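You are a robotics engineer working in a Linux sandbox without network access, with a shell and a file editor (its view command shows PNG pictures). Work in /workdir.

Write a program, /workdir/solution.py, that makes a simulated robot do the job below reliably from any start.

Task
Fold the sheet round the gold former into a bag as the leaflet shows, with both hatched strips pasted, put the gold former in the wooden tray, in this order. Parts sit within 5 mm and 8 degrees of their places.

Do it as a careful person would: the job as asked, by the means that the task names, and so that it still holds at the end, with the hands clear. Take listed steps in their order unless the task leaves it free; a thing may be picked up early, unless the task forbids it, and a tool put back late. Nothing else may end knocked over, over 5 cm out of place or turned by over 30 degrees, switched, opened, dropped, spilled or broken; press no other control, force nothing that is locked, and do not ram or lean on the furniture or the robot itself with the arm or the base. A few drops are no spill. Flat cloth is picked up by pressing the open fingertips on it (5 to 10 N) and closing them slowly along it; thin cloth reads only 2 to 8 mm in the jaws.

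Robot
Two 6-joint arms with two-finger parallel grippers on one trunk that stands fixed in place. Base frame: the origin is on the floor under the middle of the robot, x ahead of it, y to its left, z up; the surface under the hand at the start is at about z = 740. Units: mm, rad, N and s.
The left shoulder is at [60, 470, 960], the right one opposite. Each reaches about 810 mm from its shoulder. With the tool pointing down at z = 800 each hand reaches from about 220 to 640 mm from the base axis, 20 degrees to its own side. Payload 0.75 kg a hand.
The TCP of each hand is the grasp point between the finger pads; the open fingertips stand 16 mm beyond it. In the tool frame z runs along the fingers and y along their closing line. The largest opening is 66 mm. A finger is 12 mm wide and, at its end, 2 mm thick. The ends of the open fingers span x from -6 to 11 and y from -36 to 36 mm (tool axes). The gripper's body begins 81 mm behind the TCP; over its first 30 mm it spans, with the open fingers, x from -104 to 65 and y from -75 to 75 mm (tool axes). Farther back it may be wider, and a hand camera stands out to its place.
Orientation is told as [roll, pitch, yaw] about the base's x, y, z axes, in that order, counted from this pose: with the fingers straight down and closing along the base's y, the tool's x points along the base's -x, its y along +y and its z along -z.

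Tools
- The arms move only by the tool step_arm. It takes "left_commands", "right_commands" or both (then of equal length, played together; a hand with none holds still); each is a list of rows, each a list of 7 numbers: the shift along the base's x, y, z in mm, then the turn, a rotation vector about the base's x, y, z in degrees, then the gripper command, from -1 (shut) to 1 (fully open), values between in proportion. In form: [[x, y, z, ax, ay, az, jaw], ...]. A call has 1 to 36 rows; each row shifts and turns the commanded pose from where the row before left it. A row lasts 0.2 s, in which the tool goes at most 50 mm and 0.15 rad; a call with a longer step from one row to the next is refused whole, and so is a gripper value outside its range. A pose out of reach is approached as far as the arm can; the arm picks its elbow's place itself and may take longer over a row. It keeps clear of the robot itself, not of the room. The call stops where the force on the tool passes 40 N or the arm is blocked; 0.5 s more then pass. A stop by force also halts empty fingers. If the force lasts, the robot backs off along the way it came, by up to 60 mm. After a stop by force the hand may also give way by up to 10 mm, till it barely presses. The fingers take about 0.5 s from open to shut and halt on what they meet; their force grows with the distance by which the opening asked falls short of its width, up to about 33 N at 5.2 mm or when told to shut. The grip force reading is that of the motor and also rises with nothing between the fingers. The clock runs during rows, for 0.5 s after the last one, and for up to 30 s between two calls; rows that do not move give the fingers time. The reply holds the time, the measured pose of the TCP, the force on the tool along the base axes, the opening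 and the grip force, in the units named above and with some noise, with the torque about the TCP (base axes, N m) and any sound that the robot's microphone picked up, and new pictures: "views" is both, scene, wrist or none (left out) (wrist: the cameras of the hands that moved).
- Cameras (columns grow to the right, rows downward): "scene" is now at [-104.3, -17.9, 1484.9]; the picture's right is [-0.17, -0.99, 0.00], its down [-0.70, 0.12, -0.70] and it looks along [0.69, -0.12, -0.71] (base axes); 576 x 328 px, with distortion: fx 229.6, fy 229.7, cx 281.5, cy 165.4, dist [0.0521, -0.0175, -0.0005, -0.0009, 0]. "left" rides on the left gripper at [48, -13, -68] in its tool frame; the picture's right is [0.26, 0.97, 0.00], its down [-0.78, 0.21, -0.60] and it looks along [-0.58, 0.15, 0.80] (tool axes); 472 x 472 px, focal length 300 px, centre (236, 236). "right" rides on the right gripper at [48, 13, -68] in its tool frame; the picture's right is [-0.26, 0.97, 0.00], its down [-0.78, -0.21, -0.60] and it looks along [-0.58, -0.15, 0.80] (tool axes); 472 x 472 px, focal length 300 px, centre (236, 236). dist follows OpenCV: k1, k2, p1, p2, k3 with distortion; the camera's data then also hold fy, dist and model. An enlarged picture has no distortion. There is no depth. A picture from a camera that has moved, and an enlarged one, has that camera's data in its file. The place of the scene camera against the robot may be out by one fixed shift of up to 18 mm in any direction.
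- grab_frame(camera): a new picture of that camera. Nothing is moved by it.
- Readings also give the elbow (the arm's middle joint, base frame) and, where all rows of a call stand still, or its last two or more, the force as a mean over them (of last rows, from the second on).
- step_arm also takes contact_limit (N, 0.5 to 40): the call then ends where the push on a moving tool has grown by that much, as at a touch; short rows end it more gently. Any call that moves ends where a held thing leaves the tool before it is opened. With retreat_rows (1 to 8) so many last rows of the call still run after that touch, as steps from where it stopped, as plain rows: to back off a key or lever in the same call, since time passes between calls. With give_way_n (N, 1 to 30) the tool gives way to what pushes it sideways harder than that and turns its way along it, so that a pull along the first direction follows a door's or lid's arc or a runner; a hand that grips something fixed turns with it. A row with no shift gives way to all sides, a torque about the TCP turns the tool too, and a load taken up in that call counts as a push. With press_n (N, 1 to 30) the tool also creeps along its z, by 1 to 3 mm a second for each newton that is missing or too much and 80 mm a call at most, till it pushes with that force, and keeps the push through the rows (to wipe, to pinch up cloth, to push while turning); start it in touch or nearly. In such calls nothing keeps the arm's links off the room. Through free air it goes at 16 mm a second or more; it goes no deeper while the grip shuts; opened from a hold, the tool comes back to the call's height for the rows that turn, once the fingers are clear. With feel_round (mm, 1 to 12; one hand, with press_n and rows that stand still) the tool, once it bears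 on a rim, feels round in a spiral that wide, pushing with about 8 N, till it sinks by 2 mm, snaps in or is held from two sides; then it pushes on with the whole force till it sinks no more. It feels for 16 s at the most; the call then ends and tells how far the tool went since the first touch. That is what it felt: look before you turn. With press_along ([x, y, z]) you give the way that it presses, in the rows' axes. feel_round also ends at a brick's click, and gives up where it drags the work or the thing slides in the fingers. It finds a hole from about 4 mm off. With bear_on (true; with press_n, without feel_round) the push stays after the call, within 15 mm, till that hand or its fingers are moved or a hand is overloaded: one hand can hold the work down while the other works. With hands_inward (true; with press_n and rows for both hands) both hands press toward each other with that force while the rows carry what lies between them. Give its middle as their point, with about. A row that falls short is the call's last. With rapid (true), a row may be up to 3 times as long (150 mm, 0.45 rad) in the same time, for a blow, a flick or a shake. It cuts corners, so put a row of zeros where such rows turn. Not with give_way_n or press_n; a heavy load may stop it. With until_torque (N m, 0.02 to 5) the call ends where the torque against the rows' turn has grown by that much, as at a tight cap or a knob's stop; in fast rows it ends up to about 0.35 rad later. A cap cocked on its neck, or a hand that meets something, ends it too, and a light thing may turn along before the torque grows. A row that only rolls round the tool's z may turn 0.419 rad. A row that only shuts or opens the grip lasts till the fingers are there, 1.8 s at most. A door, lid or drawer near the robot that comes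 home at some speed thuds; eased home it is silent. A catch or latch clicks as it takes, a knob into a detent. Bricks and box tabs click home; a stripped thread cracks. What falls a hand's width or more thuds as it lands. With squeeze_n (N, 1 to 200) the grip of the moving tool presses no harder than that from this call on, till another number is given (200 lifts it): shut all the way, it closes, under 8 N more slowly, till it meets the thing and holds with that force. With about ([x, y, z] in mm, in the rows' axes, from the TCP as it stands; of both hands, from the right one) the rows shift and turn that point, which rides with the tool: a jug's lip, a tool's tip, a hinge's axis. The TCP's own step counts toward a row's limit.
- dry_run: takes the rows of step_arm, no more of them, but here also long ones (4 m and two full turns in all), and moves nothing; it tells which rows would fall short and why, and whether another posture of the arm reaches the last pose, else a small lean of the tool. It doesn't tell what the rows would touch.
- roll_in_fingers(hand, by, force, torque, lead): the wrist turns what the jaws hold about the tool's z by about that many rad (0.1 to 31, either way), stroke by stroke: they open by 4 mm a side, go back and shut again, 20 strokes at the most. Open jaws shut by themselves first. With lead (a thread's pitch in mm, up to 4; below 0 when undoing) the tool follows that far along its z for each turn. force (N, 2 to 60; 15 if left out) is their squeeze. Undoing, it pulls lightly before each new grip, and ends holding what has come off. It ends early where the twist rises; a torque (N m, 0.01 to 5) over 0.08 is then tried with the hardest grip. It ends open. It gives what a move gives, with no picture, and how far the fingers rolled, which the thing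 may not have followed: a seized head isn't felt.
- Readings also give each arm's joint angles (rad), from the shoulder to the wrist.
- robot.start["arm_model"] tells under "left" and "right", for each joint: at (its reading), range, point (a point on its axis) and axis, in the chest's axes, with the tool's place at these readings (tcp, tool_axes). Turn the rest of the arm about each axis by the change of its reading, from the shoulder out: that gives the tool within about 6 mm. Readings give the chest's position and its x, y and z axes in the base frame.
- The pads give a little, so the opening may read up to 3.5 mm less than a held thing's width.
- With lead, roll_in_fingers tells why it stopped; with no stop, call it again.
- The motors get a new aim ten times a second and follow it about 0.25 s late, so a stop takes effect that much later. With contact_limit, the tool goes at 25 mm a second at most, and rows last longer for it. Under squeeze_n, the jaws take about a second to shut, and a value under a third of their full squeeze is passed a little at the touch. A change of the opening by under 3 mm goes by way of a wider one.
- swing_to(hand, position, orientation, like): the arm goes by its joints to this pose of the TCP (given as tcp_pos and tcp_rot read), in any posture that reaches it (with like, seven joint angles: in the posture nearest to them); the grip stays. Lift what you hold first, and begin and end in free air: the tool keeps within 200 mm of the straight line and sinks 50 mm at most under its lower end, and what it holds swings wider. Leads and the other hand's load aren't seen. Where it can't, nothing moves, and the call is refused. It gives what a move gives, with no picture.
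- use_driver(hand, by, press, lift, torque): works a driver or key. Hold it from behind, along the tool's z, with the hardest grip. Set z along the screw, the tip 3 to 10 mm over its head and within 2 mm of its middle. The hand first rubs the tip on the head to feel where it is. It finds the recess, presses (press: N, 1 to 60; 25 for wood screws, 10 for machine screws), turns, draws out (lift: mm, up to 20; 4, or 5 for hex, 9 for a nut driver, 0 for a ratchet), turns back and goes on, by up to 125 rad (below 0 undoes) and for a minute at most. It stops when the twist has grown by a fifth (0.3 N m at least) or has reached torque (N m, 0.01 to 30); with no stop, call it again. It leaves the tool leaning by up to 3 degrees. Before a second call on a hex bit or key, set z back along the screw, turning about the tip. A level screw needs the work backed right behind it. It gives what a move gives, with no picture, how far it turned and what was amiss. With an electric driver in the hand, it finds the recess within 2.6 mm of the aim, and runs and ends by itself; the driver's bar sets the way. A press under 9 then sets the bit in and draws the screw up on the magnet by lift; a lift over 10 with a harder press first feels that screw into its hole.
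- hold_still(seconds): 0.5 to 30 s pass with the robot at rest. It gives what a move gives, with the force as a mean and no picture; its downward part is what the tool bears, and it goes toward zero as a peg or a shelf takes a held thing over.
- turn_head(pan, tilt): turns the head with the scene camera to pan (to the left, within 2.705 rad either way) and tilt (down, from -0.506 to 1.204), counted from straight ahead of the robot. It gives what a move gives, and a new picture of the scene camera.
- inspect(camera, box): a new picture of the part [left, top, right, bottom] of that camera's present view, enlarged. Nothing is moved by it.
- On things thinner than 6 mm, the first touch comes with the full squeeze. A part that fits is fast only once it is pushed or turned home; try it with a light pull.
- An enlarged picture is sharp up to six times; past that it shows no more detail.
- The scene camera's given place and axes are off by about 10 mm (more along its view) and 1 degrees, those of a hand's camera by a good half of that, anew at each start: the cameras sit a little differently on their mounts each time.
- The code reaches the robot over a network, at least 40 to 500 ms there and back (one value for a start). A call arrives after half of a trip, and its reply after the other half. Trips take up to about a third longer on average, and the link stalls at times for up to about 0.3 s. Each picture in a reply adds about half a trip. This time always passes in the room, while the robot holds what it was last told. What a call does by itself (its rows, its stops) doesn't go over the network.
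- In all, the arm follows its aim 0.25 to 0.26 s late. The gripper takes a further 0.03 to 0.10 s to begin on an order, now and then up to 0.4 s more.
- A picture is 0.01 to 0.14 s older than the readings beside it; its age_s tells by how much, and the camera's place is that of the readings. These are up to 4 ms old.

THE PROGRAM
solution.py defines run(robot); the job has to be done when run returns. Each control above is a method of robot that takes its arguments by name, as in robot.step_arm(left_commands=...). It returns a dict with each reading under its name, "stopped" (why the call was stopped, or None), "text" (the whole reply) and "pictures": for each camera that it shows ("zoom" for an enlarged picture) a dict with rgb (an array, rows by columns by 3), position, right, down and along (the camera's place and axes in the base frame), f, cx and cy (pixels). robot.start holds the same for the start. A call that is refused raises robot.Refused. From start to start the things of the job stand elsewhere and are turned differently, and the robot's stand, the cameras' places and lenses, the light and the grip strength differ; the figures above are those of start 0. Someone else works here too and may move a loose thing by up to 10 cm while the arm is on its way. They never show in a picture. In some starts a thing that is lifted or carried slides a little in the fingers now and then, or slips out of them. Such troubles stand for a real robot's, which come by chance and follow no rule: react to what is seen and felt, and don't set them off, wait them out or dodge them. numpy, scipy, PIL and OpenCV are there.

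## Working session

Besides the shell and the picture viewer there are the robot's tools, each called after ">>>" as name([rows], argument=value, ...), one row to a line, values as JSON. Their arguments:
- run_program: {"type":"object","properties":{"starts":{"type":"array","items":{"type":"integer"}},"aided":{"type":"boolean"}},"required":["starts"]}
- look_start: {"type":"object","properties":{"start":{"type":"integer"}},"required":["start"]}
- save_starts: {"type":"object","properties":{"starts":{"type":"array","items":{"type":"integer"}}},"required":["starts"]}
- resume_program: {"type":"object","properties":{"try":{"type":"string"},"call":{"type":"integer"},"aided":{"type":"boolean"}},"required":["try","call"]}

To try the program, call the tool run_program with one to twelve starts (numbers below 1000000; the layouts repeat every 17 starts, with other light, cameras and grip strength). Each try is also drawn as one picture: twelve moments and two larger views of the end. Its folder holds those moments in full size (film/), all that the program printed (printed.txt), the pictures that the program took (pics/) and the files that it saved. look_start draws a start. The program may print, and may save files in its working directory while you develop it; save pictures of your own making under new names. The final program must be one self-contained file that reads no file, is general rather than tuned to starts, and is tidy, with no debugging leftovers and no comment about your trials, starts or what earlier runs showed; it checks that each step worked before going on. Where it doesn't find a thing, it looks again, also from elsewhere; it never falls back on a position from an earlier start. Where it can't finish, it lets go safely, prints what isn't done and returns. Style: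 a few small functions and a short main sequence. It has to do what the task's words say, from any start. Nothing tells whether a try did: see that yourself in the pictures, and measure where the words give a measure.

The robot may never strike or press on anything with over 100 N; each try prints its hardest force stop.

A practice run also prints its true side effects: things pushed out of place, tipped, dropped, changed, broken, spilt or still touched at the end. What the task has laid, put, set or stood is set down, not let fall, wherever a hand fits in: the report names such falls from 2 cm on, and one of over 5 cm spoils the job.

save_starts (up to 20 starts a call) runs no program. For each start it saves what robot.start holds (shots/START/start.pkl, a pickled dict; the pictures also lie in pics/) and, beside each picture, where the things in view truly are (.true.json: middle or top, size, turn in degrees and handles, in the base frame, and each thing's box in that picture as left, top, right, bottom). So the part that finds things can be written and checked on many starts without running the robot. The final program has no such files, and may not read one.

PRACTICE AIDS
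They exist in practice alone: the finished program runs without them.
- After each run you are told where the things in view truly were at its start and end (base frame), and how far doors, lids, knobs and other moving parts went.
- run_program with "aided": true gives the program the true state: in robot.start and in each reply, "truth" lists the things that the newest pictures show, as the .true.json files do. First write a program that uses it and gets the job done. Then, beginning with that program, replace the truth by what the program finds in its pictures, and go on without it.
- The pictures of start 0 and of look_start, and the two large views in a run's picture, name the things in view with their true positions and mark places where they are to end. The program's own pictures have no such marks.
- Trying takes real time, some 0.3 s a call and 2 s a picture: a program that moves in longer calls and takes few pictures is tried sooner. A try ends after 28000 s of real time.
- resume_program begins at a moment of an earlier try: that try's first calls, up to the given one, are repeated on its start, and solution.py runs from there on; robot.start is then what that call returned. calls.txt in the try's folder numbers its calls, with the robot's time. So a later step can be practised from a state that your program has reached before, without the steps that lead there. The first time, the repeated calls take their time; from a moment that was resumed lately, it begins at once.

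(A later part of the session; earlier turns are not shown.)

```bash
cd /workdir; cat src/bottle.py src/tube.py
```

```text
# ---------------------------------------------------------------- the paste bottle

BOTTLE_RADIUS, BAND_TO_NOZZLE = 19.2, 101.0


def thickest_patch(mask):
    """Pixels (column, row) of the patch of a mask that has the largest solid core."""
    labels = cv2.connectedComponents(cv2.morphologyEx(mask.astype(np.uint8), cv2.MORPH_OPEN, np.ones((3, 3))))[1]
    core = labels[cv2.erode(mask.astype(np.uint8), np.ones((4, 4))) > 0]
    return np.argwhere(labels == (np.bincount(core).argmax() if len(core) else -1))[:, ::-1]


def sight_band(view, axis):
    """Middle of the bottle's blue band, by its width, and the bottle's direction, by its slant."""
    pixels = thickest_patch(view.blue)
    if len(pixels) < 150:
        raise Trouble('the paste bottle is not to be seen')
    rays = view.ray(pixels)
    for _ in range(4):
        ahead = unit(np.cross(np.cross(axis, rays.mean(0)), axis))
        aside = np.cross(axis, ahead)
        angle = np.arctan2(rays @ aside, rays @ ahead)
        middle, far = (angle.max() + angle.min()) / 2, BOTTLE_RADIUS / np.sin(np.ptp(angle) / 2)
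        centre = view.pos + far * (ahead * np.cos(middle) + aside * np.sin(middle))
        depth = np.sqrt(np.abs(BOTTLE_RADIUS ** 2 - (far * np.sin(angle - middle)) ** 2))
        reach = (far * np.cos(angle - middle) - depth) / np.hypot(rays @ aside, rays @ ahead)
        points = (view.pos + rays * reach[:, None] - centre)[depth > 7]
        terms = np.c_[np.ones(len(points)), points @ ahead, points @ aside]
        along, a, b = np.linalg.lstsq(terms, points @ axis, rcond=None)[0]
        centre, axis = centre + along * axis, unit(axis - a * ahead - b * aside)
    return centre, axis


def strip(state, name, along, across=0.0):
    """A point of a hatched strip in the sheet's axes: along and across run from -1 to 1."""
    along, across = np.asarray(along, float)[..., None], np.asarray(across, float)[..., None]
    if name == 'side':
        root, outward, _ = WORK.wing(state, -1)[1]
        return root + (50.6 + 8.1 * across) * outward + (2.7 + 69 * along) * U
    root, outward = WORK.bottom(state, 0), WORK.bottom(state, 1) - WORK.bottom(state, 0)
    return root + (31.4 + 9 * across) * outward + 26 * along * [0, 1, 0]


def bare_spots(bench, name):
    """The places along a strip at which the scene camera shows blue hatching all the way across, so no paste."""
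    along = np.linspace(-0.88, 0.88, 16) if name == 'side' else np.linspace(-0.7, 0.7, 5)
    view = bench.eye.look(bench.at(*strip(bench.work, name, 0)), 400)
    fit = Fit(view, WORK, bench.work, 0, 0.001, 2).refine((6, 3))
    nearby = along[:, None, None] + np.linspace(-1, 1, 15) / len(along)
    points = strip(bench.work, name, nearby, np.linspace(-0.7, 0.7, 15)[:, None])
    pixels = view.project(WORK.place(bench.work, points), *fit.camera())
    blue, seen = -view.sample(view.yellow, pixels).mean(2), view.sample(view.dark, pixels).mean((1, 2)) < 0.1
    print('   blue', (100 * blue.min(1)).round(), (100 * blue.max(1)).round(), seen * 1); show(fit, 'paste')  # DBG
    return along[seen & (blue.min(1) > 0.35 * np.median(blue.max(1)))]


class Bottle:
    """The paste bottle in the left hand, from its holder and back."""
    GRIP_LEVEL, REST_LEVEL, CARRY_LEVEL, LEAN = TABLE + 104, TABLE + 18, TABLE + 95, 30
    ASIDE = (-40, -20, -60, -5)  # headings off the arm's plane, which keep the wrist from going straight
    NOZZLE = (GRIP_LEVEL - REST_LEVEL) * -Z @ hand(0, LEAN)

    def __init__(self, bench):
        self.bench, self.arm = bench, bench.left
        self.home = self.heading = self.nozzle = self.axis = None

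    def take(self):
        bench, arm = self.bench, self.arm
        place = np.r_[bench.room.holder[:2], self.GRIP_LEVEL]
        turns = hand(arm.bearing(place) + self.ASIDE, self.LEAN)
        ways = [Way(place - [[55], [0]] * r[:, 2], np.array([r, r]), OPEN, TCP) for r in turns]
        r = turns[bench.approach(arm, ways, bends=(1,))]
        band = sight_band(bench.hand_view(arm), -Z)[0]
        print('   band', band)  # DBG
        if np.linalg.norm(band[:2] - place[:2]) > 22:
            raise Trouble('the paste bottle is not in its holder')
        bench.move(arm, (np.r_[band[:2], self.GRIP_LEVEL], r), point=TCP, within=2)
        bench.grip(arm, 0)
        self.heading, self.nozzle, self.axis = self.facing(), self.NOZZLE, unit(self.NOZZLE)
        self.watch()
        self.home = np.r_[arm.pose(point=self.nozzle - 32 * self.axis)[0][:2], self.level()]

    def level(self):
        return self.arm.pose(point=self.nozzle)[0][2]

    def watch(self):
        """Looks how the bottle lies in the fingers now. Returns how far (mm) its nozzle has slid."""
        band, axis = sight_band(self.bench.hand_view(self.arm, on_tool=True), self.axis)
        if self.arm.width < 25 or np.linalg.norm(np.cross(band, axis)) > 20:
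            raise Trouble('the paste bottle is not in the hand')
        before, self.nozzle, self.axis = self.nozzle, band + BAND_TO_NOZZLE * axis, axis
        t = self.bench.robot.truth.get('paste bottle'); print('   nozzle', self.nozzle, self.axis * 57, round(self.level()), self.arm.pose(point=self.nozzle)[0] - t['centre'] + 63 * Z if t else '')  # DBG
        return np.linalg.norm(self.nozzle - before)

    def carry(self, *places, heading, **options):
        """Takes the nozzle through places with the bottle upright."""
        upright = hand(heading, np.degrees(np.arctan2(self.axis[0], self.axis[2])))
        self.bench.move(self.arm, *[(p, upright) for p in places], point=self.nozzle, **options)

    def facing(self):
        ahead = self.arm.pose()[1][:, 2]
        return np.degrees(np.arctan2(ahead[1], ahead[0]))

    def fly(self, place, heading):
        over = [np.r_[p[:2], self.CARRY_LEVEL] for p in (self.arm.pose(point=self.nozzle)[0], place)]
        self.carry(over[0], heading=self.facing(), free=False)
        self.carry(over[1], heading=heading, step=16)
        self.watch()

    def hover(self, place, heading):
        for _ in range(3):
            self.carry(place, heading=heading, within=1.5)
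            if self.watch() < 2.5:
                break

    def draw(self, ends):
        rooms = np.minimum(line_rooms(self.bench, ends), 15)
        heading = self.arm.bearing(ends.mean(0)) + self.ASIDE[rooms.argmax()]
        self.fly(ends[0], heading)
        self.bench.confirm(WORK, self.bench.work)
        self.hover(ends[0] + 15 * Z, heading)
        self.carry(*ends, ends[1] + 15 * Z, heading=heading, step=4, free=False)
        self.fly(self.home, self.heading)

    def put_back(self):
        """Lowers the bottle into its holder, and stirs it round if its cap stays on the ring in there."""
        bench, arm = self.bench, self.arm
        if np.linalg.norm((arm.pose(point=self.nozzle)[0] - self.home)[:2]) > 15:
            self.fly(self.home, self.heading)
        self.hover(self.home + 62 * Z, self.heading)
        self.carry(self.home, heading=self.heading, step=5, free=False)
        for radius in (3, 5, 7):
            self.watch()
            if self.level() < self.home[2] + 4:
                break
            circle = self.home + radius * rz(np.arange(10) * np.pi / 4)[:, :, 0]
            self.carry(*circle, self.home, heading=self.heading, step=3, free=False)
        bench.grip(arm, OPEN)
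        p, r = arm.pose()
        bench.move(arm, (p + 70 * Z - 20 * r[:, 2], r), step=14)
        print('   back', bench.robot.grab_frame(camera='left') and bench.robot.truth.get('paste bottle'))  # DBG


def line_rooms(bench, ends):
    """The room for drawing the nozzle between two ends, for each of the hand's headings."""
    bearing = bench.left.bearing(ends.mean(-2, keepdims=True))
    ways = [Way(ends, hand(bearing + aside, Bottle.LEAN), 2 * BOTTLE_RADIUS, Bottle.NOZZLE) for aside in Bottle.ASIDE]
    return np.array([bench.room.rate(bench.left, way, 1)[..., -1] for way in ways])


def paste_room(bench, name, stations):
    return line_rooms(bench, carried(frame(stations), strip(FLAT, name, (-1, 1)))).max(0)


def paste(bench, name):
    """Draws paste along a strip, and again a little lower wherever none has been laid."""
    bottle, bare = Bottle(bench), np.array([-1.0, 1.0])
    bench.find_holder()
    bottle.take()
    try:
        for depth in (1, 3, 5):
            span = np.clip([bare.max() + 0.3, bare.min() - 0.4], -1.04 if name == 'side' else -1.12, 1)
            bottle.draw(WORK.place(bench.work, strip(bench.work, name, span, 0.2 * (name == 'bottom')) - depth * Z))
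            bare = bare_spots(bench, name)
            if not len(bare):
                break
    finally:
        bottle.put_back()
    if len(bare) > 1:
        raise Trouble(f'the {name} strip takes no paste')


# ---------------------------------------------------------------- the tube: sides up, left back down, right back on top

def blade(roll):
    """The tip of the lower finger of an open hand that is rolled by a quarter turn."""
    return 3, 34.3 * np.sign(roll), 16


def wing_stroke(sign, keys, roll=0):
    """A stroke across the left (1) or the right (-1) wing. Each key is a distance from the middle, a height and a tilt."""
    v, z, tilt = np.transpose(keys)
    return Stroke(np.c_[0 * v, sign * v - 0.6, z], -90 * sign, tilt, roll, OPEN, blade(roll) if roll else TIP)


def scoops(sign):
    keys = ((168, 60, 25), (165, 13, 25), (140, 12, 25), (125, 25, 30), (100, 42, 36), (75, 48, 42), (51, 43, 47),
            (105, 48, 38), (142, 62, 30))
    return [wing_stroke(sign, keys, roll) for roll in (90, -90)]


def side_stroke(sign):
    return wing_stroke(sign, ((147, 100, 32), (143, 52, 34), (118, 68, 44), (86, 76, 52), (54, 44, 55)))


def back_stroke(sign):
    keys = ((60, 50), (56, 86), (33, 76), (27, 57)) if sign > 0 else ((60, 50), (56, 94), (15, 84), (0, 58))
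    return wing_stroke(sign, [(v, z, 55) for v, z in keys])


def wing_room(bench, arm, strokes, stations):
    """The room that an arm has for some strokes on the wing that lies on its side."""
    signs, room = wing_of(arm, stations), np.zeros(len(stations))
    for sign in set(signs):
        room[signs == sign] = bench.room.best(arm, strokes(sign), stations[signs == sign])
    return room


def wing_of(arm, station):
    return -SENSE[arm.side] * np.sign(np.cos(station[..., YAW]))


def tube_needs(bench):
    needs = [lambda s: 100 * (np.abs(np.cos(s[:, YAW])) - 0.65), lambda s: s[:, X] - 318,
             lambda s: 3 * bench.room.clearance(footprint(FLAT), s), partial(paste_room, bench, 'side')]
    for strokes in (lambda sign: [side_stroke(sign)], lambda sign: [back_stroke(sign)], scoops):
        needs += [partial(wing_room, bench, arm, strokes) for arm in bench.arms]
    return needs


def together(bench, ways, part, **options):
    paths = {arm: arm.line(*way[part].poses(), point=way.point, step=6) for arm, way in ways.items()}
    bench.rig.play(paths, **options)


def start_both(bench, strokes):
    ways = {}
    for arm in bench.arms:
        options = [stroke.at(bench.work) for stroke in strokes(wing_of(arm, bench.work))]
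        ways[arm] = options[bench.approach(arm, options)]
    return ways


def raise_wings(bench):
    """Both hands scoop the wings up at once, so that their pushes on the work cancel."""
    ways = start_both(bench, scoops)
    bench.confirm(WORK, bench.work)
    together(bench, ways, slice(1, 2))
    together(bench, ways, slice(2, -2), free=False)
    bench.robot.hold_still(seconds=5)
    together(bench, ways, slice(-2, None), free=False)
    tell(bench, 'released')  # DBG
    bench.work[[L_SIDE, R_SIDE, L_BACK, R_BACK]] = np.radians([48, 48, 8, 8])


def find_mouth(bench):
    """How far along the former its top is covered by paper."""
    view, u = bench.eye.look(bench.at(0, 0, 25), 400), np.arange(-77, 92)
    pixels = view.project(WORK.place(bench.work, box(u, (-30, 0, 30), (50,)).reshape(-1, 3, 3)))
    paper = 1 - 2 * view.sample(view.gold, pixels) - view.sample(view.dark, pixels)
    print('   mouth', u[np.cumsum(paper.mean(1)).argmax()])  # DBG
    return u[np.cumsum(paper.mean(1)).argmax()]


def fold_tube(bench):
    ways = start_both(bench, lambda sign: [side_stroke(sign)])
    bench.confirm(WORK, bench.work)
    together(bench, ways, slice(1, None), free=False)
    arms = sorted(bench.arms, key=lambda a: -wing_of(a, bench.work))
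    for arm, force in zip(arms, (4, 7)):
        bench.follow(arm, back_stroke(wing_of(arm, bench.work)).at(bench.work), step=6, free=False)
        arm.push = -force * Z
        bench.rig.play({arm: [arm.aim]}, free=False, ease=False)
    bench.robot.hold_still(seconds=6)
    bench.work[[L_SIDE, R_SIDE, L_BACK, R_BACK]] = np.pi / 2
    for arm in arms:
        bench.lift(arm, 0, 25 * wing_of(arm, bench.work), 30)
    bench.park()
    if find_mouth(bench) < 40:
        bench.work[[L_SIDE, R_SIDE, L_BACK, R_BACK]] = np.radians(48)
        raise Trouble('the seam has sprung open')
```

```bash
cd /workdir; cat src/end.py src/main.py src/dbg.py; ls runs/058_start4 | head -100; ls runs/058_start4/film
```

```text
# ---------------------------------------------------------------- the tube's end: tucks in, points down, bottom up

END = np.array([-80.0, 0, 25])
BRACES = [Stroke([(126, 0, 80), (126, 0, 27)], 180, tilt, 180, 55, TCP) for tilt in (33, 27)]


class Brace:
    """The right hand holds the former by its handle. Its readings tell where the work yields to."""

    def __init__(self, bench):
        self.bench, self.arm = bench, bench.right
        take_handle(bench, self.arm, [stroke.at(bench.work) for stroke in BRACES], WORK, bench.work)
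        self.posture, self.marks = self.arm.aim, None
        self.anchor()
        self.against(None, 0)

    def anchor(self):
        p, r = self.arm.pose(point=TCP)
        self.marks = (WORK.place(self.bench.work, [END, (126, 0, 25)]) - p) @ r

    def track(self):
        end, handle = carried(self.arm.pose(point=TCP), self.marks)
        u = unit((handle - end)[:2])
        self.bench.work[:3] = *end[:2] - END[0] * u, np.arctan2(u[1], u[0])

    def against(self, way, force, down=0.0, **options):
        """Runs a way of the left hand that pushes along the former with this force, while the right one answers it."""
        bench, left = self.bench, self.bench.left
        left.push, self.arm.push = bench.toward(force, 0, -down), bench.toward(-0.9 * force, 0, -3)
        paths = {left: left.line(*way.poses(), point=way.point, **options)} if way else {}
        bench.rig.play({**paths, self.arm: [self.posture]}, free=False, ease=not (force or down))
        self.track()


def take_handle(bench, arm, ways, model, state):
    """Shuts a hand on the former's handle at the second pose of one of the ways, and returns that way's number."""
    k = bench.approach(arm, ways)
    bench.confirm(model, state)
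    bench.follow(arm, ways[k][1:2], within=1.5)
    if not 22 < bench.grip(arm, 0) < 33:
        raise Trouble('the hand has missed the handle')
    return k


def flap_strokes(flap, roll):
    """The blade lays a flap over by its far end, bears on its crease, and draws back to where the camera sees it."""
    s, heading = 1 if flap in (L_TUCK, L_POINT) else -1, 0
    if flap in (L_TUCK, R_TUCK):
        lay = [(-135, 68, 30), (-101, 68, 26), (-98.5, 43, 26), (-90, 35, 26), (-83, 32, 26), (-100, 43, 26)]
        crease, view, heading = [(-92, 45.5, 26), (-80, 45.5, 26), (-78, 45.5, 26)], (-140, 45, 24), -8 * s
    elif flap in (L_POINT, R_POINT):
        lay = [(-135, 25, 64), (-100, 25, 62), (-98, 25, 50), (-92, 25, 45)]
        crease, view = [(-88, 25, 45.5), (-81.5, 25, 46.5), (-79.5, 25, 46.5)], (-140, 25, 35)
    else:
        lay = [(-142, 0, 35), (-142, 0, 3), (-118, 0, 3), (-114, 0, 14), (-104, 0, 25)]
        crease, view = [(-93, 0, 30), (-83, 0, 31), (-81, 0, 31)], (-135, 45 * np.sign(roll), 40)
    places = np.array(lay + crease + [np.array(crease[1]) - 22 * U, view]) * [1, s, 1]
    turns = np.r_[[0] * len(lay), [heading] * 4, 0]
    return Stroke(places, turns, 55, roll, OPEN, blade(roll))


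def blade_reach(roll):
    """The outermost poses of all strokes at the tube's end."""
    places = [(-135, 68, 64), (-101, 68, 26), (-80, 45, 26), (-142, 0, 3), (-135, -68, 30), (-101, -68, 26),
              (-80, -45, 26), (-80, -25, 47)]
    return Stroke(places, np.array([0, 0, -8, 0, 0, 0, 8, 0]), 55, roll, OPEN, blade(roll))


BLADE_ROLLS = (-90, 90)


def hooks(start, end, v):
    """One finger of the open hand comes down on the former behind the bag's mouth; the other stays above the bag."""
    keys = (start - 12, 78), (start, 60), (start, 48), (end - 15, 48)
    places = [(u, v, z) for u, z in keys]
    return [Stroke(places, heading, tilt, -12, OPEN, (8, -33.4, 16)) for heading, tilt in ((80, 45), (72, 38))]


def end_needs(bench):
    def in_sight(stations):
        sight = bench.eye.whole.pos - carried(frame(stations), END[None])[:, 0]
        return 3 * (23 - 41 * (sight * frame(stations)[1][..., 0]).sum(1) / sight[:, 2])
    room, lane = bench.room, np.vstack([footprint(bench.work), box((-255, -190), (-51, 51), (1, 50))])
    return [lambda s: 100 * (-np.sin(s[:, YAW]) - 0.5), lambda s: s[:, X] - 318, in_sight,
            lambda s: 3 * room.clearance(lane, s), partial(room.best, bench.right, BRACES),
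            partial(room.best, bench.left, hooks(87, -86, -30)), partial(room.best, bench.left, [*map(blade_reach, BLADE_ROLLS)]),
            partial(paste_room, bench, 'bottom')]


def look_at_end(bench):
    """Fits the work to what the left hand's camera shows of it."""
    left = bench.left
    fit = Fit(bench.hand_view(left), WORK, bench.work, 0, 0.02, 4, bench.at(*END)).refine((16, 8, 5, 3))
    print('   end fit', round(fit.share, 2), fit.count, fit.x[-6:-3] * 57.3, fit.x[-3:] @ rz(bench.work[YAW]))  # DBG
    return fit


def fold_flap(bench, flap, roll):
    """Folds one flap of the end and returns the angle (degrees) at which it stays."""
    stroke, left, brace = flap_strokes(flap, roll), bench.left, bench.brace
    bench.follow(left, stroke.at(bench.work)[:2], within=1.5)
    bench.follow(left, stroke.at(bench.work)[2:-5], step=5, free=False)
    brace.track()
    way = stroke.at(bench.work)
    bench.follow(left, way[-5:-3], step=5, free=False, ease=False)
    brace.against(way[-3:-2], 14 if flap == BOTTOM else 17, down=2)
    print('   tip', (left.pose(point=np.array(blade(roll)))[0] - bench.at(0, 0, 0)) @ rz(bench.work[YAW]))  # DBG
    if flap == BOTTOM:
        bench.robot.hold_still(seconds=6)
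    brace.against(way[-2:-1], 0)
    bench.follow(left, stroke.at(bench.work)[-1:])
    bench.work[flap] = np.radians(84)
    if flap == BOTTOM:
        bench.work[[L_TUCK, R_TUCK, L_POINT, R_POINT, BOTTOM]] = np.pi / 2
    fit = look_at_end(bench)
    angle = np.degrees(fit.scan(flap, np.radians(np.arange(0, 91 if flap == BOTTOM else 85, 6))))
    show(fit, f'flap{flap}'); tell(bench, f'seen {angle:.0f}')  # DBG
    return angle


def fold_flaps(bench, flaps, enough=63):
    """Folds flaps in their order, each once more if it springs back. Returns whether the last one stays."""
    roll = BLADE_ROLLS[bench.approach(bench.left, [blade_reach(roll).at(bench.work) for roll in BLADE_ROLLS])]
    for flap in flaps:
        stays = any(fold_flap(bench, flap, roll) > enough for _ in range(2))
    bench.park(bench.left)
    return stays


def close_bottom(bench):
    if not fold_flaps(bench, (BOTTOM,), enough=80):
        raise Trouble('the bottom flap springs open')


def drive_mouth(bench, start, end, v):
    """A fingertip slides along the former's top and drives the bag's mouth before it. Returns how far it got.

    Both arms are led by the force that the right one feels; else they would rise, and the bag would cock and jam.
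    """
    left, brace, u = bench.left, bench.brace, bench.toward(*U)
    ways = [stroke.at(bench.work) for stroke in hooks(start, end, v)]
    way = ways[bench.approach(left, ways)]
    bench.follow(left, way[1:2], within=1.5)
    bench.follow(left, way[2:3], step=4, free=False, ease=False)
    brace.against(way[2:3], 0, down=4)
    way, force, aim, reached = way[2:3], 8, start, start
    way.places[0, 2] = left.pose(point=way.point)[0][2]
    with suppress(Trouble):
        while reached > end and reached - aim < 24:
            step = 12 if reached > -62 else 6
            aim, way.places = aim - step, way.places - step * u
            brace.against(way, -force, down=np.interp(aim, (-50, 0), (4 + 0.4 * force, 4)), step=4)
            force = np.clip(-brace.arm.force @ u, 3, 16)
            reached = (left.pose(point=way.point)[0] - bench.at(0, 0, 0)) @ u
            F = rz(bench.work[YAW]); print('   ', round(aim), (left.pose(point=way.point)[0] - bench.at(0, 0, 0)) @ F, carried(brace.arm.pose(point=TCP), brace.marks)[:, 2] - 765, left.force @ F, brace.arm.force @ F)  # DBG
    back = left.pose(point=way.point)[0] + 8 * u
    brace.against(Way(back + [0 * Z, 20 * Z], way.turns[[0, 0]], OPEN, way.point), 0)
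    tell(bench, 'off', way.point)  # DBG
    return reached


def push_bag_off(bench):
    """The push begins beside the right hand and ends on the middle line, where it does not cock the bag."""
    for _ in range(4):
        bench.park(bench.left)
        mouth = find_mouth(bench)
        if mouth < -72:
            return
        if mouth > 55:
            mouth = drive_mouth(bench, min(mouth + 5, 88), 52, -30)
        if mouth <= 55:
            drive_mouth(bench, mouth + 8, -86, 0)
    raise Trouble('the bag does not come off the former')


# ---------------------------------------------------------------- the former into the tray

GRIPS = [Stroke([(122, 0, 80), (122, 0, 26)], heading, tilt, roll, 55, TCP)
         for tilt in (10, 0, 20, 32) for heading, roll in ((180, 0), (180, 180), (0, 0)) if heading or tilt < 25]


def ways_to_tray(former, tray):
    """Places for the former in the tray, each with a way that takes it by the handle and carries it over the rim."""
    share = np.r_[0, np.linspace(0, 1, 9), 1]
    for yaw in sorted(former[YAW] + wrap(tray[YAW] + np.array([0, np.pi]) - former[YAW]), key=lambda a: np.cos(a)):
        yaws = former[YAW] + (yaw - former[YAW]) * share ** 2
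        start = former[:2] + 33.7 * rz(former[YAW])[:2, 0]
        stations = np.c_[start + np.outer(share, tray[:2] - start) - 33.7 * rz(yaws)[:, :2, 0], yaws]
        for stroke in GRIPS:
            way = stroke.riding(stations)
            way.places[2:, 2] += np.r_[[32] * 9, 4]
            yield stations[-1], way


def put_former_in_tray(bench):
    former = bench.search('former', FORMER, bench.work[:3]).state
    goals, ways = zip(*ways_to_tray(former, bench.room.tray))
    arm = max(bench.arms[::-1], key=lambda a: min(bench.choose(a, ways)[0], 12))
    k = take_handle(bench, arm, ways, FORMER, former)
    way = ways[k]
    bench.follow(arm, way[2:3], within=2)
    bench.follow(arm, way[2:-1], step=11, within=2)
    tell(bench, 'over')  # DBG
    try:
        bench.confirm(TRAY, bench.room.tray, within=12)
    except Trouble:
        bench.follow(arm, way[-2:0:-1], free=False)
        raise
    bench.follow(arm, way[-1:], step=4, free=False)
    bench.grip(arm, 50)
    bench.park()
    bench.confirm(FORMER, goals[k], within=18)


# ---------------------------------------------------------------- the job

def look_round(bench):
    bench.survey = Survey(bench.rig, bench.eye)
    bench.find_holder()
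    bench.find_tray()


def gauge(bench):
    bench.calibrate(bench.left, 9)
    bench.calibrate(bench.right, 7)
    bench.room.back = max(bench.room.back, WORK.corners(bench.work)[:, 0].max())


def lay_out_sheet(bench):
    bench.find_holder()
    bench.find_tray()
    bench.find_work()
    arrange(bench, SHEET_PUSHES, tube_needs(bench), np.r_[-30:31:10, 150:211:10])


def hold_tube(bench):
    bench.find_tray()
    bench.find_work()
    arrange(bench, TUBE_PUSHES, end_needs(bench), np.r_[-120:-49:10])
    bench.brace = Brace(bench)


def let_go(bench):
    """Ends all pushes, opens a hand that holds something, and takes both hands up and away."""
    for arm in bench.arms:
        for _ in range(2):
            with suppress(Trouble, bench.robot.Refused):
                arm.push = np.zeros(3)
                bench.rig.play({arm: [arm.q]}, free=False)
                if arm.width > arm.jaw + 10:
                    bench.grip(arm, min(arm.width + 24, OPEN))
                bench.park(arm)
                break


def carry_out(bench, prepare, steps):
    """Does some steps in their order, preparing anew after any trouble. Returns the names of those left undone."""
    left = list(steps)
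    for _ in range(4):
        try:
            prepare(bench)
            tell(bench, '== ' + prepare.__name__); keep(bench, prepare.__name__)  # DBG
            while left:
                steps[left[0]](bench)
                tell(bench, '== ' + left[0]); keep(bench, left[0])  # DBG
                del left[0]
            break
        except (Trouble, bench.robot.Refused) as trouble:
            print(f'Trouble while {left[0]}: {trouble}')
            print(traceback.format_exc()[-700:]); tell(bench, 'TROUBLE')  # DBG
        finally:
            let_go(bench)
    return left


STAGES = ((look_round, {'gauging arms and cameras': gauge}),
          (lay_out_sheet, {'pasting the side strip': partial(paste, name='side'),
                           'raising the sides': raise_wings,
                           'closing the back seam': fold_tube}),
          (hold_tube, {'folding tucks and points': partial(fold_flaps, flaps=(L_TUCK, R_TUCK, L_POINT, R_POINT)),
                       'pasting the bottom strip': partial(paste, name='bottom'),
                       'closing the bottom': close_bottom,
                       'taking the bag off the former': push_bag_off}),
          (Bench.find_tray, {'putting the former in the tray': put_former_in_tray}))


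def run(robot):
    bench = Bench(robot)
    for k, (prepare, steps) in enumerate(STAGES):
        undone = carry_out(bench, prepare, steps)
        if undone:
            print('Not done:', ', '.join(undone + [name for _, later in STAGES[k + 1:] for name in later]))
            return
    print('The bag is folded and pasted, and the former lies in the tray.')


def draw(fit, scale=1):
    im = cv2.resize(np.ascontiguousarray(fit.view.rgb), None, fx=scale, fy=scale)
    w, px, n, kind = fit.samples((0, 1, 2, 3))
    for p, k in zip(px, kind):
        cv2.circle(im, tuple(int(round(v)) for v in ((p + .5) * scale - .5) * 16), 16, [(255, 0, 0), (0, 200, 0), (255, 0, 255), (0, 160, 255)][k], -1, cv2.LINE_AA, 4)
    cv2.putText(im, f'{fit.share:.2f} {fit.count}', (5, im.shape[0] - 8), 0, 0.6, (255, 0, 0), 2)
    return im
def show(fit, name):
    n = Spy.me.n if Spy.me else 0; cv2.imwrite(f'v{n:03d}_{name}.jpg', draw(fit)[..., ::-1])
    v = fit.view; np.savez_compressed(f'v{n:03d}_{name}.npz', rgb=v.rgb, position=v.pos, right=v.axes[:, 0], down=v.axes[:, 1], along=v.axes[:, 2], f=v.f, cx=v.centre[0] + .5, cy=v.centre[1] + .5, state=fit.prior[:-6])
def sheet(ims, cols, name, scale=1):
    h = max(i.shape[0] for i in ims); w = max(i.shape[1] for i in ims); rows = (len(ims) + cols - 1) // cols
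    M = np.zeros((h * rows, w * cols, 3), np.uint8)
    for k, i in enumerate(ims): M[k // cols * h:k // cols * h + i.shape[0], k % cols * w:k % cols * w + i.shape[1]] = i
    cv2.imwrite(name, cv2.resize(M, None, fx=scale, fy=scale, interpolation=cv2.INTER_AREA)[..., ::-1])
def tdict(reply):
    return {x['name'].replace('white scored ', '').replace('sheet ', '').replace(' flap',''): x for x in reply.get('truth') or []}
def true_flat(reply):
    t = tdict(reply)
    ref = {('gold former','centre'):(33.7,0),('sheet','centre'):(0,0),('bottom','centre'):(-102.4,0),('bottom','pivot'):(-81.3,0),('left back','centre'):(1.1,127.8),('left back','pivot'):(1.4,98.8),('left point','centre'):(-95.7,126),('left point','pivot'):(-80,122.3),('left side','centre'):(1.4,74.4),('left tuck','centre'):(-92,74.4),('right back','centre'):(1.1,-129.3),('right back','pivot'):(1.4,-100.3),('right point','centre'):(-95.7,-127.4),('right point','pivot'):(-80,-123.7),('right side','centre'):(1.4,-75.3),('right tuck','centre'):(-92,-75.3)}
    a = np.array([complex(*v) for k, v in ref.items() if k[0] in t]); b = np.array([complex(*t[k[0]][k[1]][:2]) for k in ref if k[0] in t])
    r = ((b - b.mean()) * np.conj(a - a.mean())).sum(); r /= abs(r); o = b.mean() - r * a.mean()
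    s = FLAT.copy(); s[:3] = o.real, o.imag, np.angle(r); return s
import pickle, io, traceback
np.set_printoptions(precision=1, suppress=True, linewidth=220)
class Spy:
    me = None
    def __init__(s, robot): Spy.me = s; s.r = robot; s.n = 0; s.start = robot.start; s.Refused = robot.Refused; s.last = robot.start; s.t = robot.start.get('time', 0); s.truth = tdict(robot.start)
    def __getattr__(s, k):
        f = getattr(s.r, k)
        def g(**kw):
            s.n += 1; r = f(**kw); s.last = r; s.t = r.get('time', s.t); s.truth.update(tdict(r))
            if r.get('stopped'): print('STOPPED', s.n, r['stopped'])
            for l in r.get('text', '').split('\n'):
                if 'sound' in l or 'thud' in l: print('SOUND', s.n, l)
            return r
        return g
class _P(pickle.Pickler):
    def persistent_id(s, o):
        if isinstance(o, Spy): return 'robot'
        if o is Survey.miss: return 'Survey.miss'
        if isinstance(o, type) and globals().get(o.__name__) is o and o.__module__ == Spy.__module__: return o.__name__
class Stop(BaseException): pass
def keep(job, name):
    job.robot.hold_still(seconds=0.5); job.done = getattr(job, 'done', []) + [name]
    with open(f'k{job.robot.n:03d}.pkl', 'wb') as f: _P(f).dump((job.robot.n, job))
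    if STOP and STOP in name: raise Stop
import builtins
def print(*a, **k):
    if not Spy.me or not Spy.me.start or str(a[0]).startswith(('Trouble', 'Not done', 'The bag', 'STOPPED', 'SOUND')): builtins.print(*[str(x)[:160] if Spy.me and Spy.me.start else x for x in a], **k)
    if Spy.me and Spy.me.start:
        with open('log.txt', 'a') as f: builtins.print(*a, **k, file=f)
def run(robot):
    b = restore(robot, '/workdir/runs/' + PKL + '.pkl') if PKL else Bench(Spy(robot)); done = list(getattr(b, 'done', []))
    try:
        for prepare, steps in STAGES:
            def once(b):
                if prepare.__name__ in done: done.remove(prepare.__name__)
                else: prepare(b)
            once.__name__ = prepare.__name__; steps = {k: v for k, v in steps.items() if k not in done}
            if not steps:
                if b.done[-1] in dict(STAGES)[prepare]: let_go(b)
            elif carry_out(b, once, steps): return print('Not done')
        print('The bag is done')
    except Stop: pass
    except Exception: builtins.print(traceback.format_exc()[-900:]); tell(b, 'CRASH')
def restore(robot, blob):
    spy = Spy(robot); u = pickle.Unpickler(io.BytesIO(blob) if isinstance(blob, bytes) else open(blob, 'rb'))
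    u.persistent_load = lambda k: spy if k == 'robot' else eval(k)
    spy.n, job = u.load()
    return job
def tell(job, tag='', point=None):
    if not job.robot.truth: return print(tag, f't={job.robot.t:.0f} (call {job.robot.n})')
    v = job.eye.look(WORK.place(job.work, [0, 0, 25]), 520); t = job.robot.truth; F = rz(job.work[YAW]); o = job.at(0, 0, 0)
    cv2.imwrite(f'v{job.robot.n:03d}_T{tag.replace("== ", "").split()[0]}.jpg', v.rgb[..., ::-1])
    print(tag, f't={job.robot.t:.0f}', ' '.join(f"{abs(t[k]['now']):.0f}" if k in t else '?' for k in ('left side','left back','right side','right back','left tuck','right tuck','left point','right point','bottom')),
          *[f"| {k[-6:]} {(t[k]['centre'] - o) @ F - d} {np.degrees(wrap(2 * (np.radians(t[k]['yaw'] + 90) - job.work[YAW]))) / 2:.0f} t{t[k]['tilt']}" for k, d in (('sheet', 0), ('gold former', np.array([33.7, 0, 25]))) if k in t],
          '' if point is None else f'tip {(job.left.pose(point=np.array(point))[0] - o) @ F}', '' if point is None else f'F {job.left.force @ F} {job.right.force @ F}', f'({job.robot.n})')
    return v
calls.txt
film
film.png
k009.pkl
k038.pkl
k056.pkl
k088.pkl
k099.pkl
k116.pkl
k147.pkl
k199.pkl
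k232.pkl
k247.pkl
k284.pkl
k292.pkl
k313.pkl
log.txt
pics
printed.txt
solution.py
v005_holder.jpg
v005_holder.npz
v007_tray.jpg
v007_tray.npz
v008_Tlook_round.jpg
v011_sheet.jpg
v011_sheet.npz
v027_sheet.jpg
v027_sheet.npz
v037_Tgauging.jpg
v042_holder.jpg
v042_holder.npz
v044_tray.jpg
v044_tray.npz
v046_sheet.jpg
v046_sheet.npz
v054_sheet.jpg
v054_sheet.npz
v055_Tlay_out_sheet.jpg
v058_holder.jpg
v058_holder.npz
v078_paste.jpg
v078_paste.npz
v087_Tpasting.jpg
v097_Treleased.jpg
v098_Traising.jpg
v115_Tclosing.jpg
v120_tray.jpg
v120_tray.npz
v122_sheet.jpg
v122_sheet.npz
v131_sheet.jpg
v131_sheet.npz
v139_sheet.jpg
v139_sheet.npz
v146_Thold_tube.jpg
v158_flap8.jpg
v158_flap8.npz
v159_Tseen.jpg
v168_flap12.jpg
v168_flap12.npz
v169_Tseen.jpg
v176_flap9.jpg
v176_flap9.npz
v177_Tseen.jpg
v185_flap9.jpg
v185_flap9.npz
v186_Tseen.jpg
v194_flap13.jpg
v194_flap13.npz
v195_Tseen.jpg
v198_Tfolding.jpg
v201_holder.jpg
v201_holder.npz
v217_paste.jpg
v217_paste.npz
v231_Tpasting.jpg
v242_flap14.jpg
v242_flap14.npz
v243_Tseen.jpg
v246_Tclosing.jpg
v260_Toff.jpg
v280_Toff.jpg
v283_Ttaking.jpg
v290_tray.jpg
v290_tray.npz
v291_Tfind_tray.jpg
v294_former.jpg
v294_former.npz
v306_Tover.jpg
v312_Tputting.jpg
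00_0s.png
01_30s.png
02_68s.png
03_93s.png
04_132s.png
05_192s.png
06_250s.png
07_364s.png
08_462s.png
09_572s.png
10_794s.png
11_846s.png
```

View /workdir/runs/058_start4/film.png

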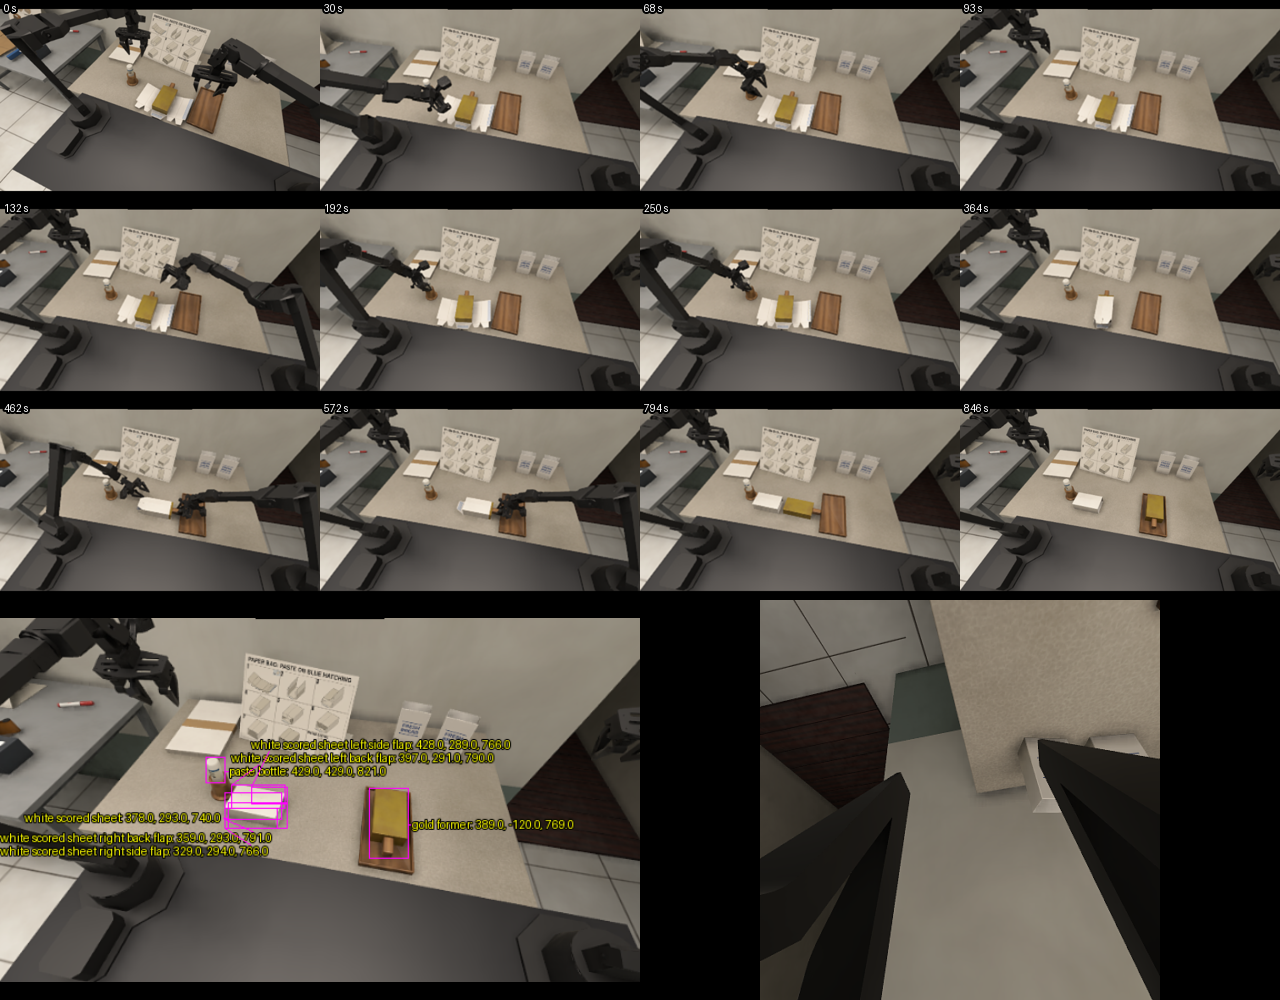

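```bash
cd /workdir; cat runs/058_start13/log.txt | cut -c1-200 | grep -v "scan\|end fit\|tip \[" ; cat mont.py; cd runs/058_start4; python ../../mont.py /workdir/m.png 3 0.7 v120_tray.jpg v131_sheet.jpg v139_sheet.jpg v146_Thold_tube.jpg v283_Ttaking.jpg v290_tray.jpg
```

```text
   search holder 0.89 [364.6 512.6   0. ] fit 0.65 62 [366.7 516.8   0. ]
   search tray 0.95 [382.2 -53.9 -10. ] fit 1.0 113 [385.2 -51.   -8.1]
== look_round t=5 11 6 11 6 0 0 0 0 20 | sheet [439. 254.   0.] 29 t0 | former [375.3 238.    0. ] 29 t0   (8)
   search sheet 0.89 [ 421.2  236.8 -150. ] fit 0.94 342 [ 425.5  240.5 -151.4]
0.73 [-16.  -18.8  -4.7] 0.68 [-6.3  7.  -3.1] 0.77 [-1.2  1.   1.9] 0.79 [1.5 2.7 4.5] 0.84 [ 2.5 -2.8 -0.2] 0.71 [ 0.8 -0.7 -0.3] 0.75 [-2.5  0.  -0.4] 0.75 [-1.5 -1.   0.9] 0.69 [ 0.1 -0.3  0.4] fi
   confirm 0.96 371 [ 0. -0.  0.]
   search sheet 0.91 [ 437.4  246.2 -150. ] fit 0.95 360 [ 440.1  248.7 -151.9]
0.97 [ 0.  -5.8  2.3] 1.0 [ 3.7 -1.3  0.1] 0.86 [ 2.1 -2.8  0.3] 0.85 [ 4.7 -0.1  1.6] 0.79 [ 0.7 -0.5  1.2] 0.85 [ 0.  -0.3  0.4] 0.83 [0.8 0.1 1.3] fingers 0.78
   confirm 0.97 368 [ 0.2  0.3 -0. ]
== gauging arms and cameras t=141 11 6 11 6 0 0 0 0 20 | sheet [-1.2 -5.1  0. ] 1 t0 | former [-0.9 -5.3  0. ] 1 t0   (37)
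   search holder 0.91 [382.3 523.1   0. ] fit 0.63 59 [384.6 526.1   0. ]
   search tray 0.95 [396.8 -42.4 -10. ] fit 0.91 102 [396.9 -40.4  -8.3]
   search sheet 0.91 [ 438.2  246.8 -150. ] fit 0.95 360 [ 440.6  249.3 -151.7]
   stations 11.699011441024844 5
   plan 2 [ 329.4  222.9 -187.7] [35.7  2.   7.  12. ]
   confirm 0.96 372 [-0.  -0.1  0. ]
   pushed by left to [ 334.9  192.4 -151.7]
   search sheet 0.92 [ 331.6  189.6 -150. ] fit 0.87 336 [ 334.4  191.9 -151.3]
   plan 1 [ 328.7  222.3 -187.3] [25.1  0.   5.   6. ]
   confirm 0.87 240 [-0.3 -0.2 -0.1]
   pushed by left to [ 328.7  222.3 -187.3]
   search sheet 0.81 [ 320.7  236.3 -180. ] fit 0.9 339 [ 323.1  234.8 -179.7]
   plan 2 [ 332.6  223.3 -185.7] [0. 0. 0. 1.]
   confirm 0.87 232 [0.2 0.2 0.1]
   pushed by left to [ 333.1  234.8 -179.7]
   search sheet 0.84 [ 333.   234.7 -180. ] fit 0.91 343 [ 335.5  233.1 -180.1]
== lay_out_sheet t=222 14 6 12 6 0 0 0 0 20 | sheet [ 1.5 -3.9  0. ] 1 t0 | former [ 1.8 -2.9  0. ] 1 t0   (71)
   search holder 0.92 [382.4 523.    0. ] fit 0.65 62 [384.6 526.1   0. ]
   band [390.9 524.1 856.3]
   nozzle [45.6  0.2 70.4] [29.2 -0.1 48.9] 760 [ 5.1 -3.   2. ]
   nozzle [45.5 -0.3 70.5] [29.3 -0.3 48.9] 835 [ 4.7 -2.2  2.6]
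   confirm 0.9 346 [ 0.  0. -0.]
   nozzle [45.7 -0.3 70.4] [29.4 -0.2 48.9] 780 [ 2.8 -3.4  2.4]
   nozzle [45.3  0.4 70.9] [29.6 -0.1 48.7] 838 [ 8.4 -3.4  1.8]
   blue [1. 1. 1. 1. 1. 1. 2. 1. 2. 2. 2. 1. 2. 1. 1. 1.] [22. 21. 21. 22. 21. 22. 22. 22. 22. 22. 23. 22. 22. 22. 22. 23.] [1 1 1 1 1 1 1 1 1 1 1 1 1 1 1 1]
   nozzle [45.2  0.5 71. ] [29.5 -0.1 48.8] 821 [ 7.  -3.9  1.9]
   nozzle [45.2  0.4 70.9] [29.4 -0.  48.8] 761 [ 8.  -4.4  1.6]
   back {'name': 'paste bottle', 'centre': [379.0, 531.0, 821.0], 'size': [38.0, 38.0, 126.0], 'yaw': -90.0, 'tilt': 0, 'foot_top_z': [758.0, 884.0]}
== pasting the side strip t=276 14 6 11 5 0 0 0 0 20 | sheet [ 1.5 -3.9  0. ] 1 t0 | former [ 1.8 -2.9  0. ] 1 t0   (101)
   confirm 0.89 286 [-0.5 -0.4  0.2]
released t=310 48 7 48 7 0 0 0 0 20 | sheet [ 1.5 -4.9  0. ] 1 t0 | former [ 1.8 -4.9  0. ] 1 t0   (110)
== raising the sides t=310 48 7 48 7 0 0 0 0 20 | sheet [ 1.5 -4.9  0. ] 1 t0 | former [ 1.8 -4.9  0. ] 1 t0   (111)
   confirm 0.9 354 [-0.5  1.   0.1]
   mouth 82
== closing the back seam t=369 91 90 91 90 0 0 0 0 20 | sheet [ 1.5 -4.9  0. ] 1 t0 | former [ 1.8 -4.9  0. ] 1 t0   (127)
   search tray 0.96 [397.6 -42.4 -10. ] fit 0.89 102 [396.9 -40.4  -8.3]
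   search sheet 0.72 [ 333.7  233.7 -180. ] fit 0.87 179 [ 335.   234.1 -179.9]
   stations 14.258901820953612 3
   plan 4 [355.5 205.8 -83.9] [0. 1. 2. 7.]
   confirm 0.83 147 [ 0.1 -0.  -0. ]
   pushed by left to [ 357.7  175.2 -137.9]
   search sheet 0.85 [ 359.   170.5 -140. ] fit 0.8 166 [ 357.1  175.2 -137.8]
   plan 3 [354.8 205.7 -83.8] [0. 0. 6. 7.]
   confirm 0.79 166 [ 0.  0. -0.]
   pushed by left to [286.7 210.7 -95.8]
   search sheet 0.79 [290.4 206.2 -95. ] fit 0.7 147 [290.  207.2 -95.3]
   plan 2 [358.2 202.8 -83.3] [0. 0. 1. 5.]
   confirm 0.72 87 [ 0.  -0.1  0. ]
   pushed by left to [339.8 202.5 -95.3]
   search sheet 0.79 [339.3 201.4 -95. ] fit 0.73 156 [339.8 202.2 -95.8]
   plan 1 [358.2 202.2 -83.8] [0. 0. 2. 2.]
   confirm 0.75 112 [0.1 0.3 0.1]
   pushed by left to [358.2 202.2 -83.8]
   search sheet 0.81 [359.2 199.9 -85. ] fit 0.75 166 [358.2 202.4 -83.7]
   confirm 0.75 163 [ 0. -0.  0.]
== hold_tube t=483 91 90 90 90 0 0 0 0 20 | sheet [-4.8 -0.   1. ] 2 t0 | former [-5.3  0.3  0. ] 2 t0   (174)
seen 78 t=507 91 90 91 90 80 0 0 0 20 | sheet [-4.4  0.6  1. ] 1 t0 | former [-4.8  1.   0. ] 1 t0   (186)
seen 84 t=526 91 90 91 90 75 84 0 0 20 | sheet [-3.5 -0.3  1. ] 2 t1 | former [-5.   0.2  1. ] 2 t1   (195)
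seen 78 t=541 91 90 91 90 85 80 78 0 20 | sheet [-4.  -0.6  2. ] 1 t1 | former [-4.4 -0.   1. ] 1 t1   (203)
seen 72 t=555 91 90 91 90 84 80 77 70 20 | sheet [-3.5 -0.3  1. ] 1 t1 | former [-5.   0.3  1. ] 1 t1   (211)
== folding tucks and points t=561 91 90 91 90 84 80 77 69 20 | sheet [-3.5 -0.3  1. ] 1 t1 | former [-5.   0.3  1. ] 1 t1   (213)
   search holder 0.91 [382.8 523.1   0. ] fit 0.64 61 [384.6 526.2   0. ]
   band [389.4 524.5 856.4]
   nozzle [47.8 -0.4 69.8] [29.4 -0.3 48.8] 760 [ 5.4 -4.6  2.4]
   nozzle [47.5 -0.6 70.1] [29.3 -0.4 48.9] 834 [ 2.8 -4.3  1.6]
   confirm 0.86 184 [ 1.  -0.7  0.5]
   nozzle [47.3 -0.5 70.2] [29.3 -0.4 48.9] 765 [ 3.2 -5.3  2.2]
   nozzle [47.7 -0.5 69.9] [29.4 -0.3 48.9] 833 [ 6.5 -4.9  2.1]
   blue [-0. -1. -1. -0. -1.] [20. 19. 18. 18. 18.] [1 1 1 1 1]
   nozzle [47.6 -0.3 70.1] [29.5 -0.3 48.8] 822 [ 6.4 -4.3  2.1]
   nozzle [47.9 -0.2 69.9] [29.5 -0.3 48.8] 761 [ 7.2 -3.3  2.5]
   back {'name': 'paste bottle', 'centre': [379.0, 531.0, 821.0], 'size': [38.0, 38.0, 126.0], 'yaw': -91.0, 'tilt': 0, 'foot_top_z': [758.0, 884.0]}
== pasting the bottom strip t=613 91 90 91 90 83 80 77 69 16 | sheet [-3.5 -0.3  1. ] 1 t0 | former [-4.   0.2  0. ] 1 t0   (243)
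seen 90 t=642 91 90 91 90 89 89 89 89 89 | sheet [-3.6  0.9  1. ] 1 t1 | former [-4.1  1.5  0. ] 1 t1   (254)
== closing the bottom t=648 91 90 91 90 89 89 89 89 89 | sheet [-3.6  0.9  1. ] 1 t1 | former [-4.1  1.5  0. ] 1 t1   (256)
   mouth 83
    76 [ 79.6 -29.8  50.8] [-0.5 -1. ] [16.9  0.6 -1.7] [ 2.3 -9.3  0.7]
    64 [ 76.  -29.4  52.1] [2.1 0.5] [15.9  0.5 -2.3] [-0.5 -6.8  0.9]
    52 [ 67.7 -29.1  52.7] [3.9 1.4] [17.1 -0.9 -3.3] [-3.5 -3.9  0.5]
    40 [ 49.  -28.3  52.2] [2.8 0.9] [13.5  2.2 -1.7] [-1.9 -3.8  0.8]
    45 [48.9 -1.6 50.7] [-0.4 -1.6] [18.9  3.5 -4.7] [-12.    3.    2.5]
    33 [38.5 -1.4 51. ] [ 0.  -1.1] [20.8  0.1 -3.6] [-9.7  0.4 -0.1]
    21 [27.2 -1.4 50.9] [ 0.3 -0.9] [18.5  0.7 -3. ] [-13.    3.2  -0.3]
    9 [11.5 -0.9 51. ] [-0.1 -1.3] [17.8  2.1 -2.5] [-12.3   0.8  -1.4]
    -3 [ 0.3 -0.5 50.8] [-0.7 -1.5] [18.5  1.2 -2.8] [-8.7 -1.4  0.6]
    -15 [-7.8 -0.5 50.8] [ 0.2 -1.5] [18.  -0.  -1.5] [-12.4   4.    0.9]
    -27 [-21.   -0.1  50.9] [ 0.6 -1.5] [19.8  0.9 -0.1] [-16.2   4.3   0.7]
    -39 [-29.2   0.6  51. ] [ 0.1 -1.6] [25.9  1.2 -0.2] [-16.2   1.2   0.3]
    -51 [-44.2   1.2  51. ] [-0.5 -1.8] [22.6  2.1  3.5] [-13.5  -0.4   0.5]
    -63 [-50.    1.3  50.9] [-0.2 -1.4] [24.8  0.9 -0.6] [-11.9  -1.5  -0.7]
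    -75 [-63.5   1.8  51. ] [ 0.6 -1.1] [21.   2.4  0.5] [-11.7  -2.1  -0.1]
    -81 [-71.7   1.8  51.1] [ 0.7 -1. ] [20.2  3.8  0.2] [-10.2  -2.2   0.1]
    -87 [-78.5   2.2  51. ] [-0.5 -1.5] [18.   2.6  0.5] [-7.5 -3.9  0.2]
    -93 [-103.8   -8.3   45.4] [-2.9 -2.5] [ 4.3  1.6 -1.2] [-1.8 -0.7  3. ]
   mouth -77
== taking the bag off the former t=718 91 90 91 90 89 89 89 89 89 | sheet [-187.6    7.3    0. ] -7 t0 | former [-5.6  2.8 -1. ] 0 t0   (292)
   search tray 0.96 [397.6 -42.7 -10. ] fit 0.91 101 [396.9 -40.4  -8.3]
== find_tray t=732 91 90 91 90 89 89 89 89 89 | sheet [-187.6    7.3    0. ] -7 t0 | former [-5.6  2.8 -1. ] -1 t0   (300)
   search former 0.94 [360.7 198.1 -85. ] fit 1.0 94 [362.3 200.1 -85.1]
   confirm 1.01 79 [ 0.2 -0.   0.1]
over t=760 91 90 91 90 89 89 89 89 89 | sheet [-187.6    7.3    0. ] -7 t0 | former [206.   16.8  31. ] 76 t0   (313)
   confirm 0.9 54 [ 1.8 -0.2  0. ]
   confirm 0.88 81 [ 6.3 -2.8 -0.1]
== putting the former in the tray t=773 91 90 91 90 89 89 89 89 89 | sheet [-187.6    7.3    0. ] -7 t0 | former [206.   16.8   4. ] 76 t0   (319)
The bag is done
import sys
from PIL import Image, ImageDraw
# usage: mont.py out cols scale files...
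out=sys.argv[1]; cols=int(sys.argv[2]); sc=float(sys.argv[3]); fs=sys.argv[4:]
ims=[Image.open(f).convert('RGB') for f in fs]
ims=[i.resize((int(i.width*sc),int(i.height*sc)),Image.LANCZOS) for i in ims]
w=max(i.width for i in ims);h=max(i.height for i in ims)
rows=(len(ims)+cols-1)//cols
M=Image.new('RGB',(w*cols,h*rows))
for k,i in enumerate(ims):
    ImageDraw.Draw(i).text((3,3),'/'.join(fs[k].split('/')[-3:]).replace('pics/','').replace('.png',''),fill=(255,0,0))
    M.paste(i,((k%cols)*w,(k//cols)*h))
M.save(out)
```

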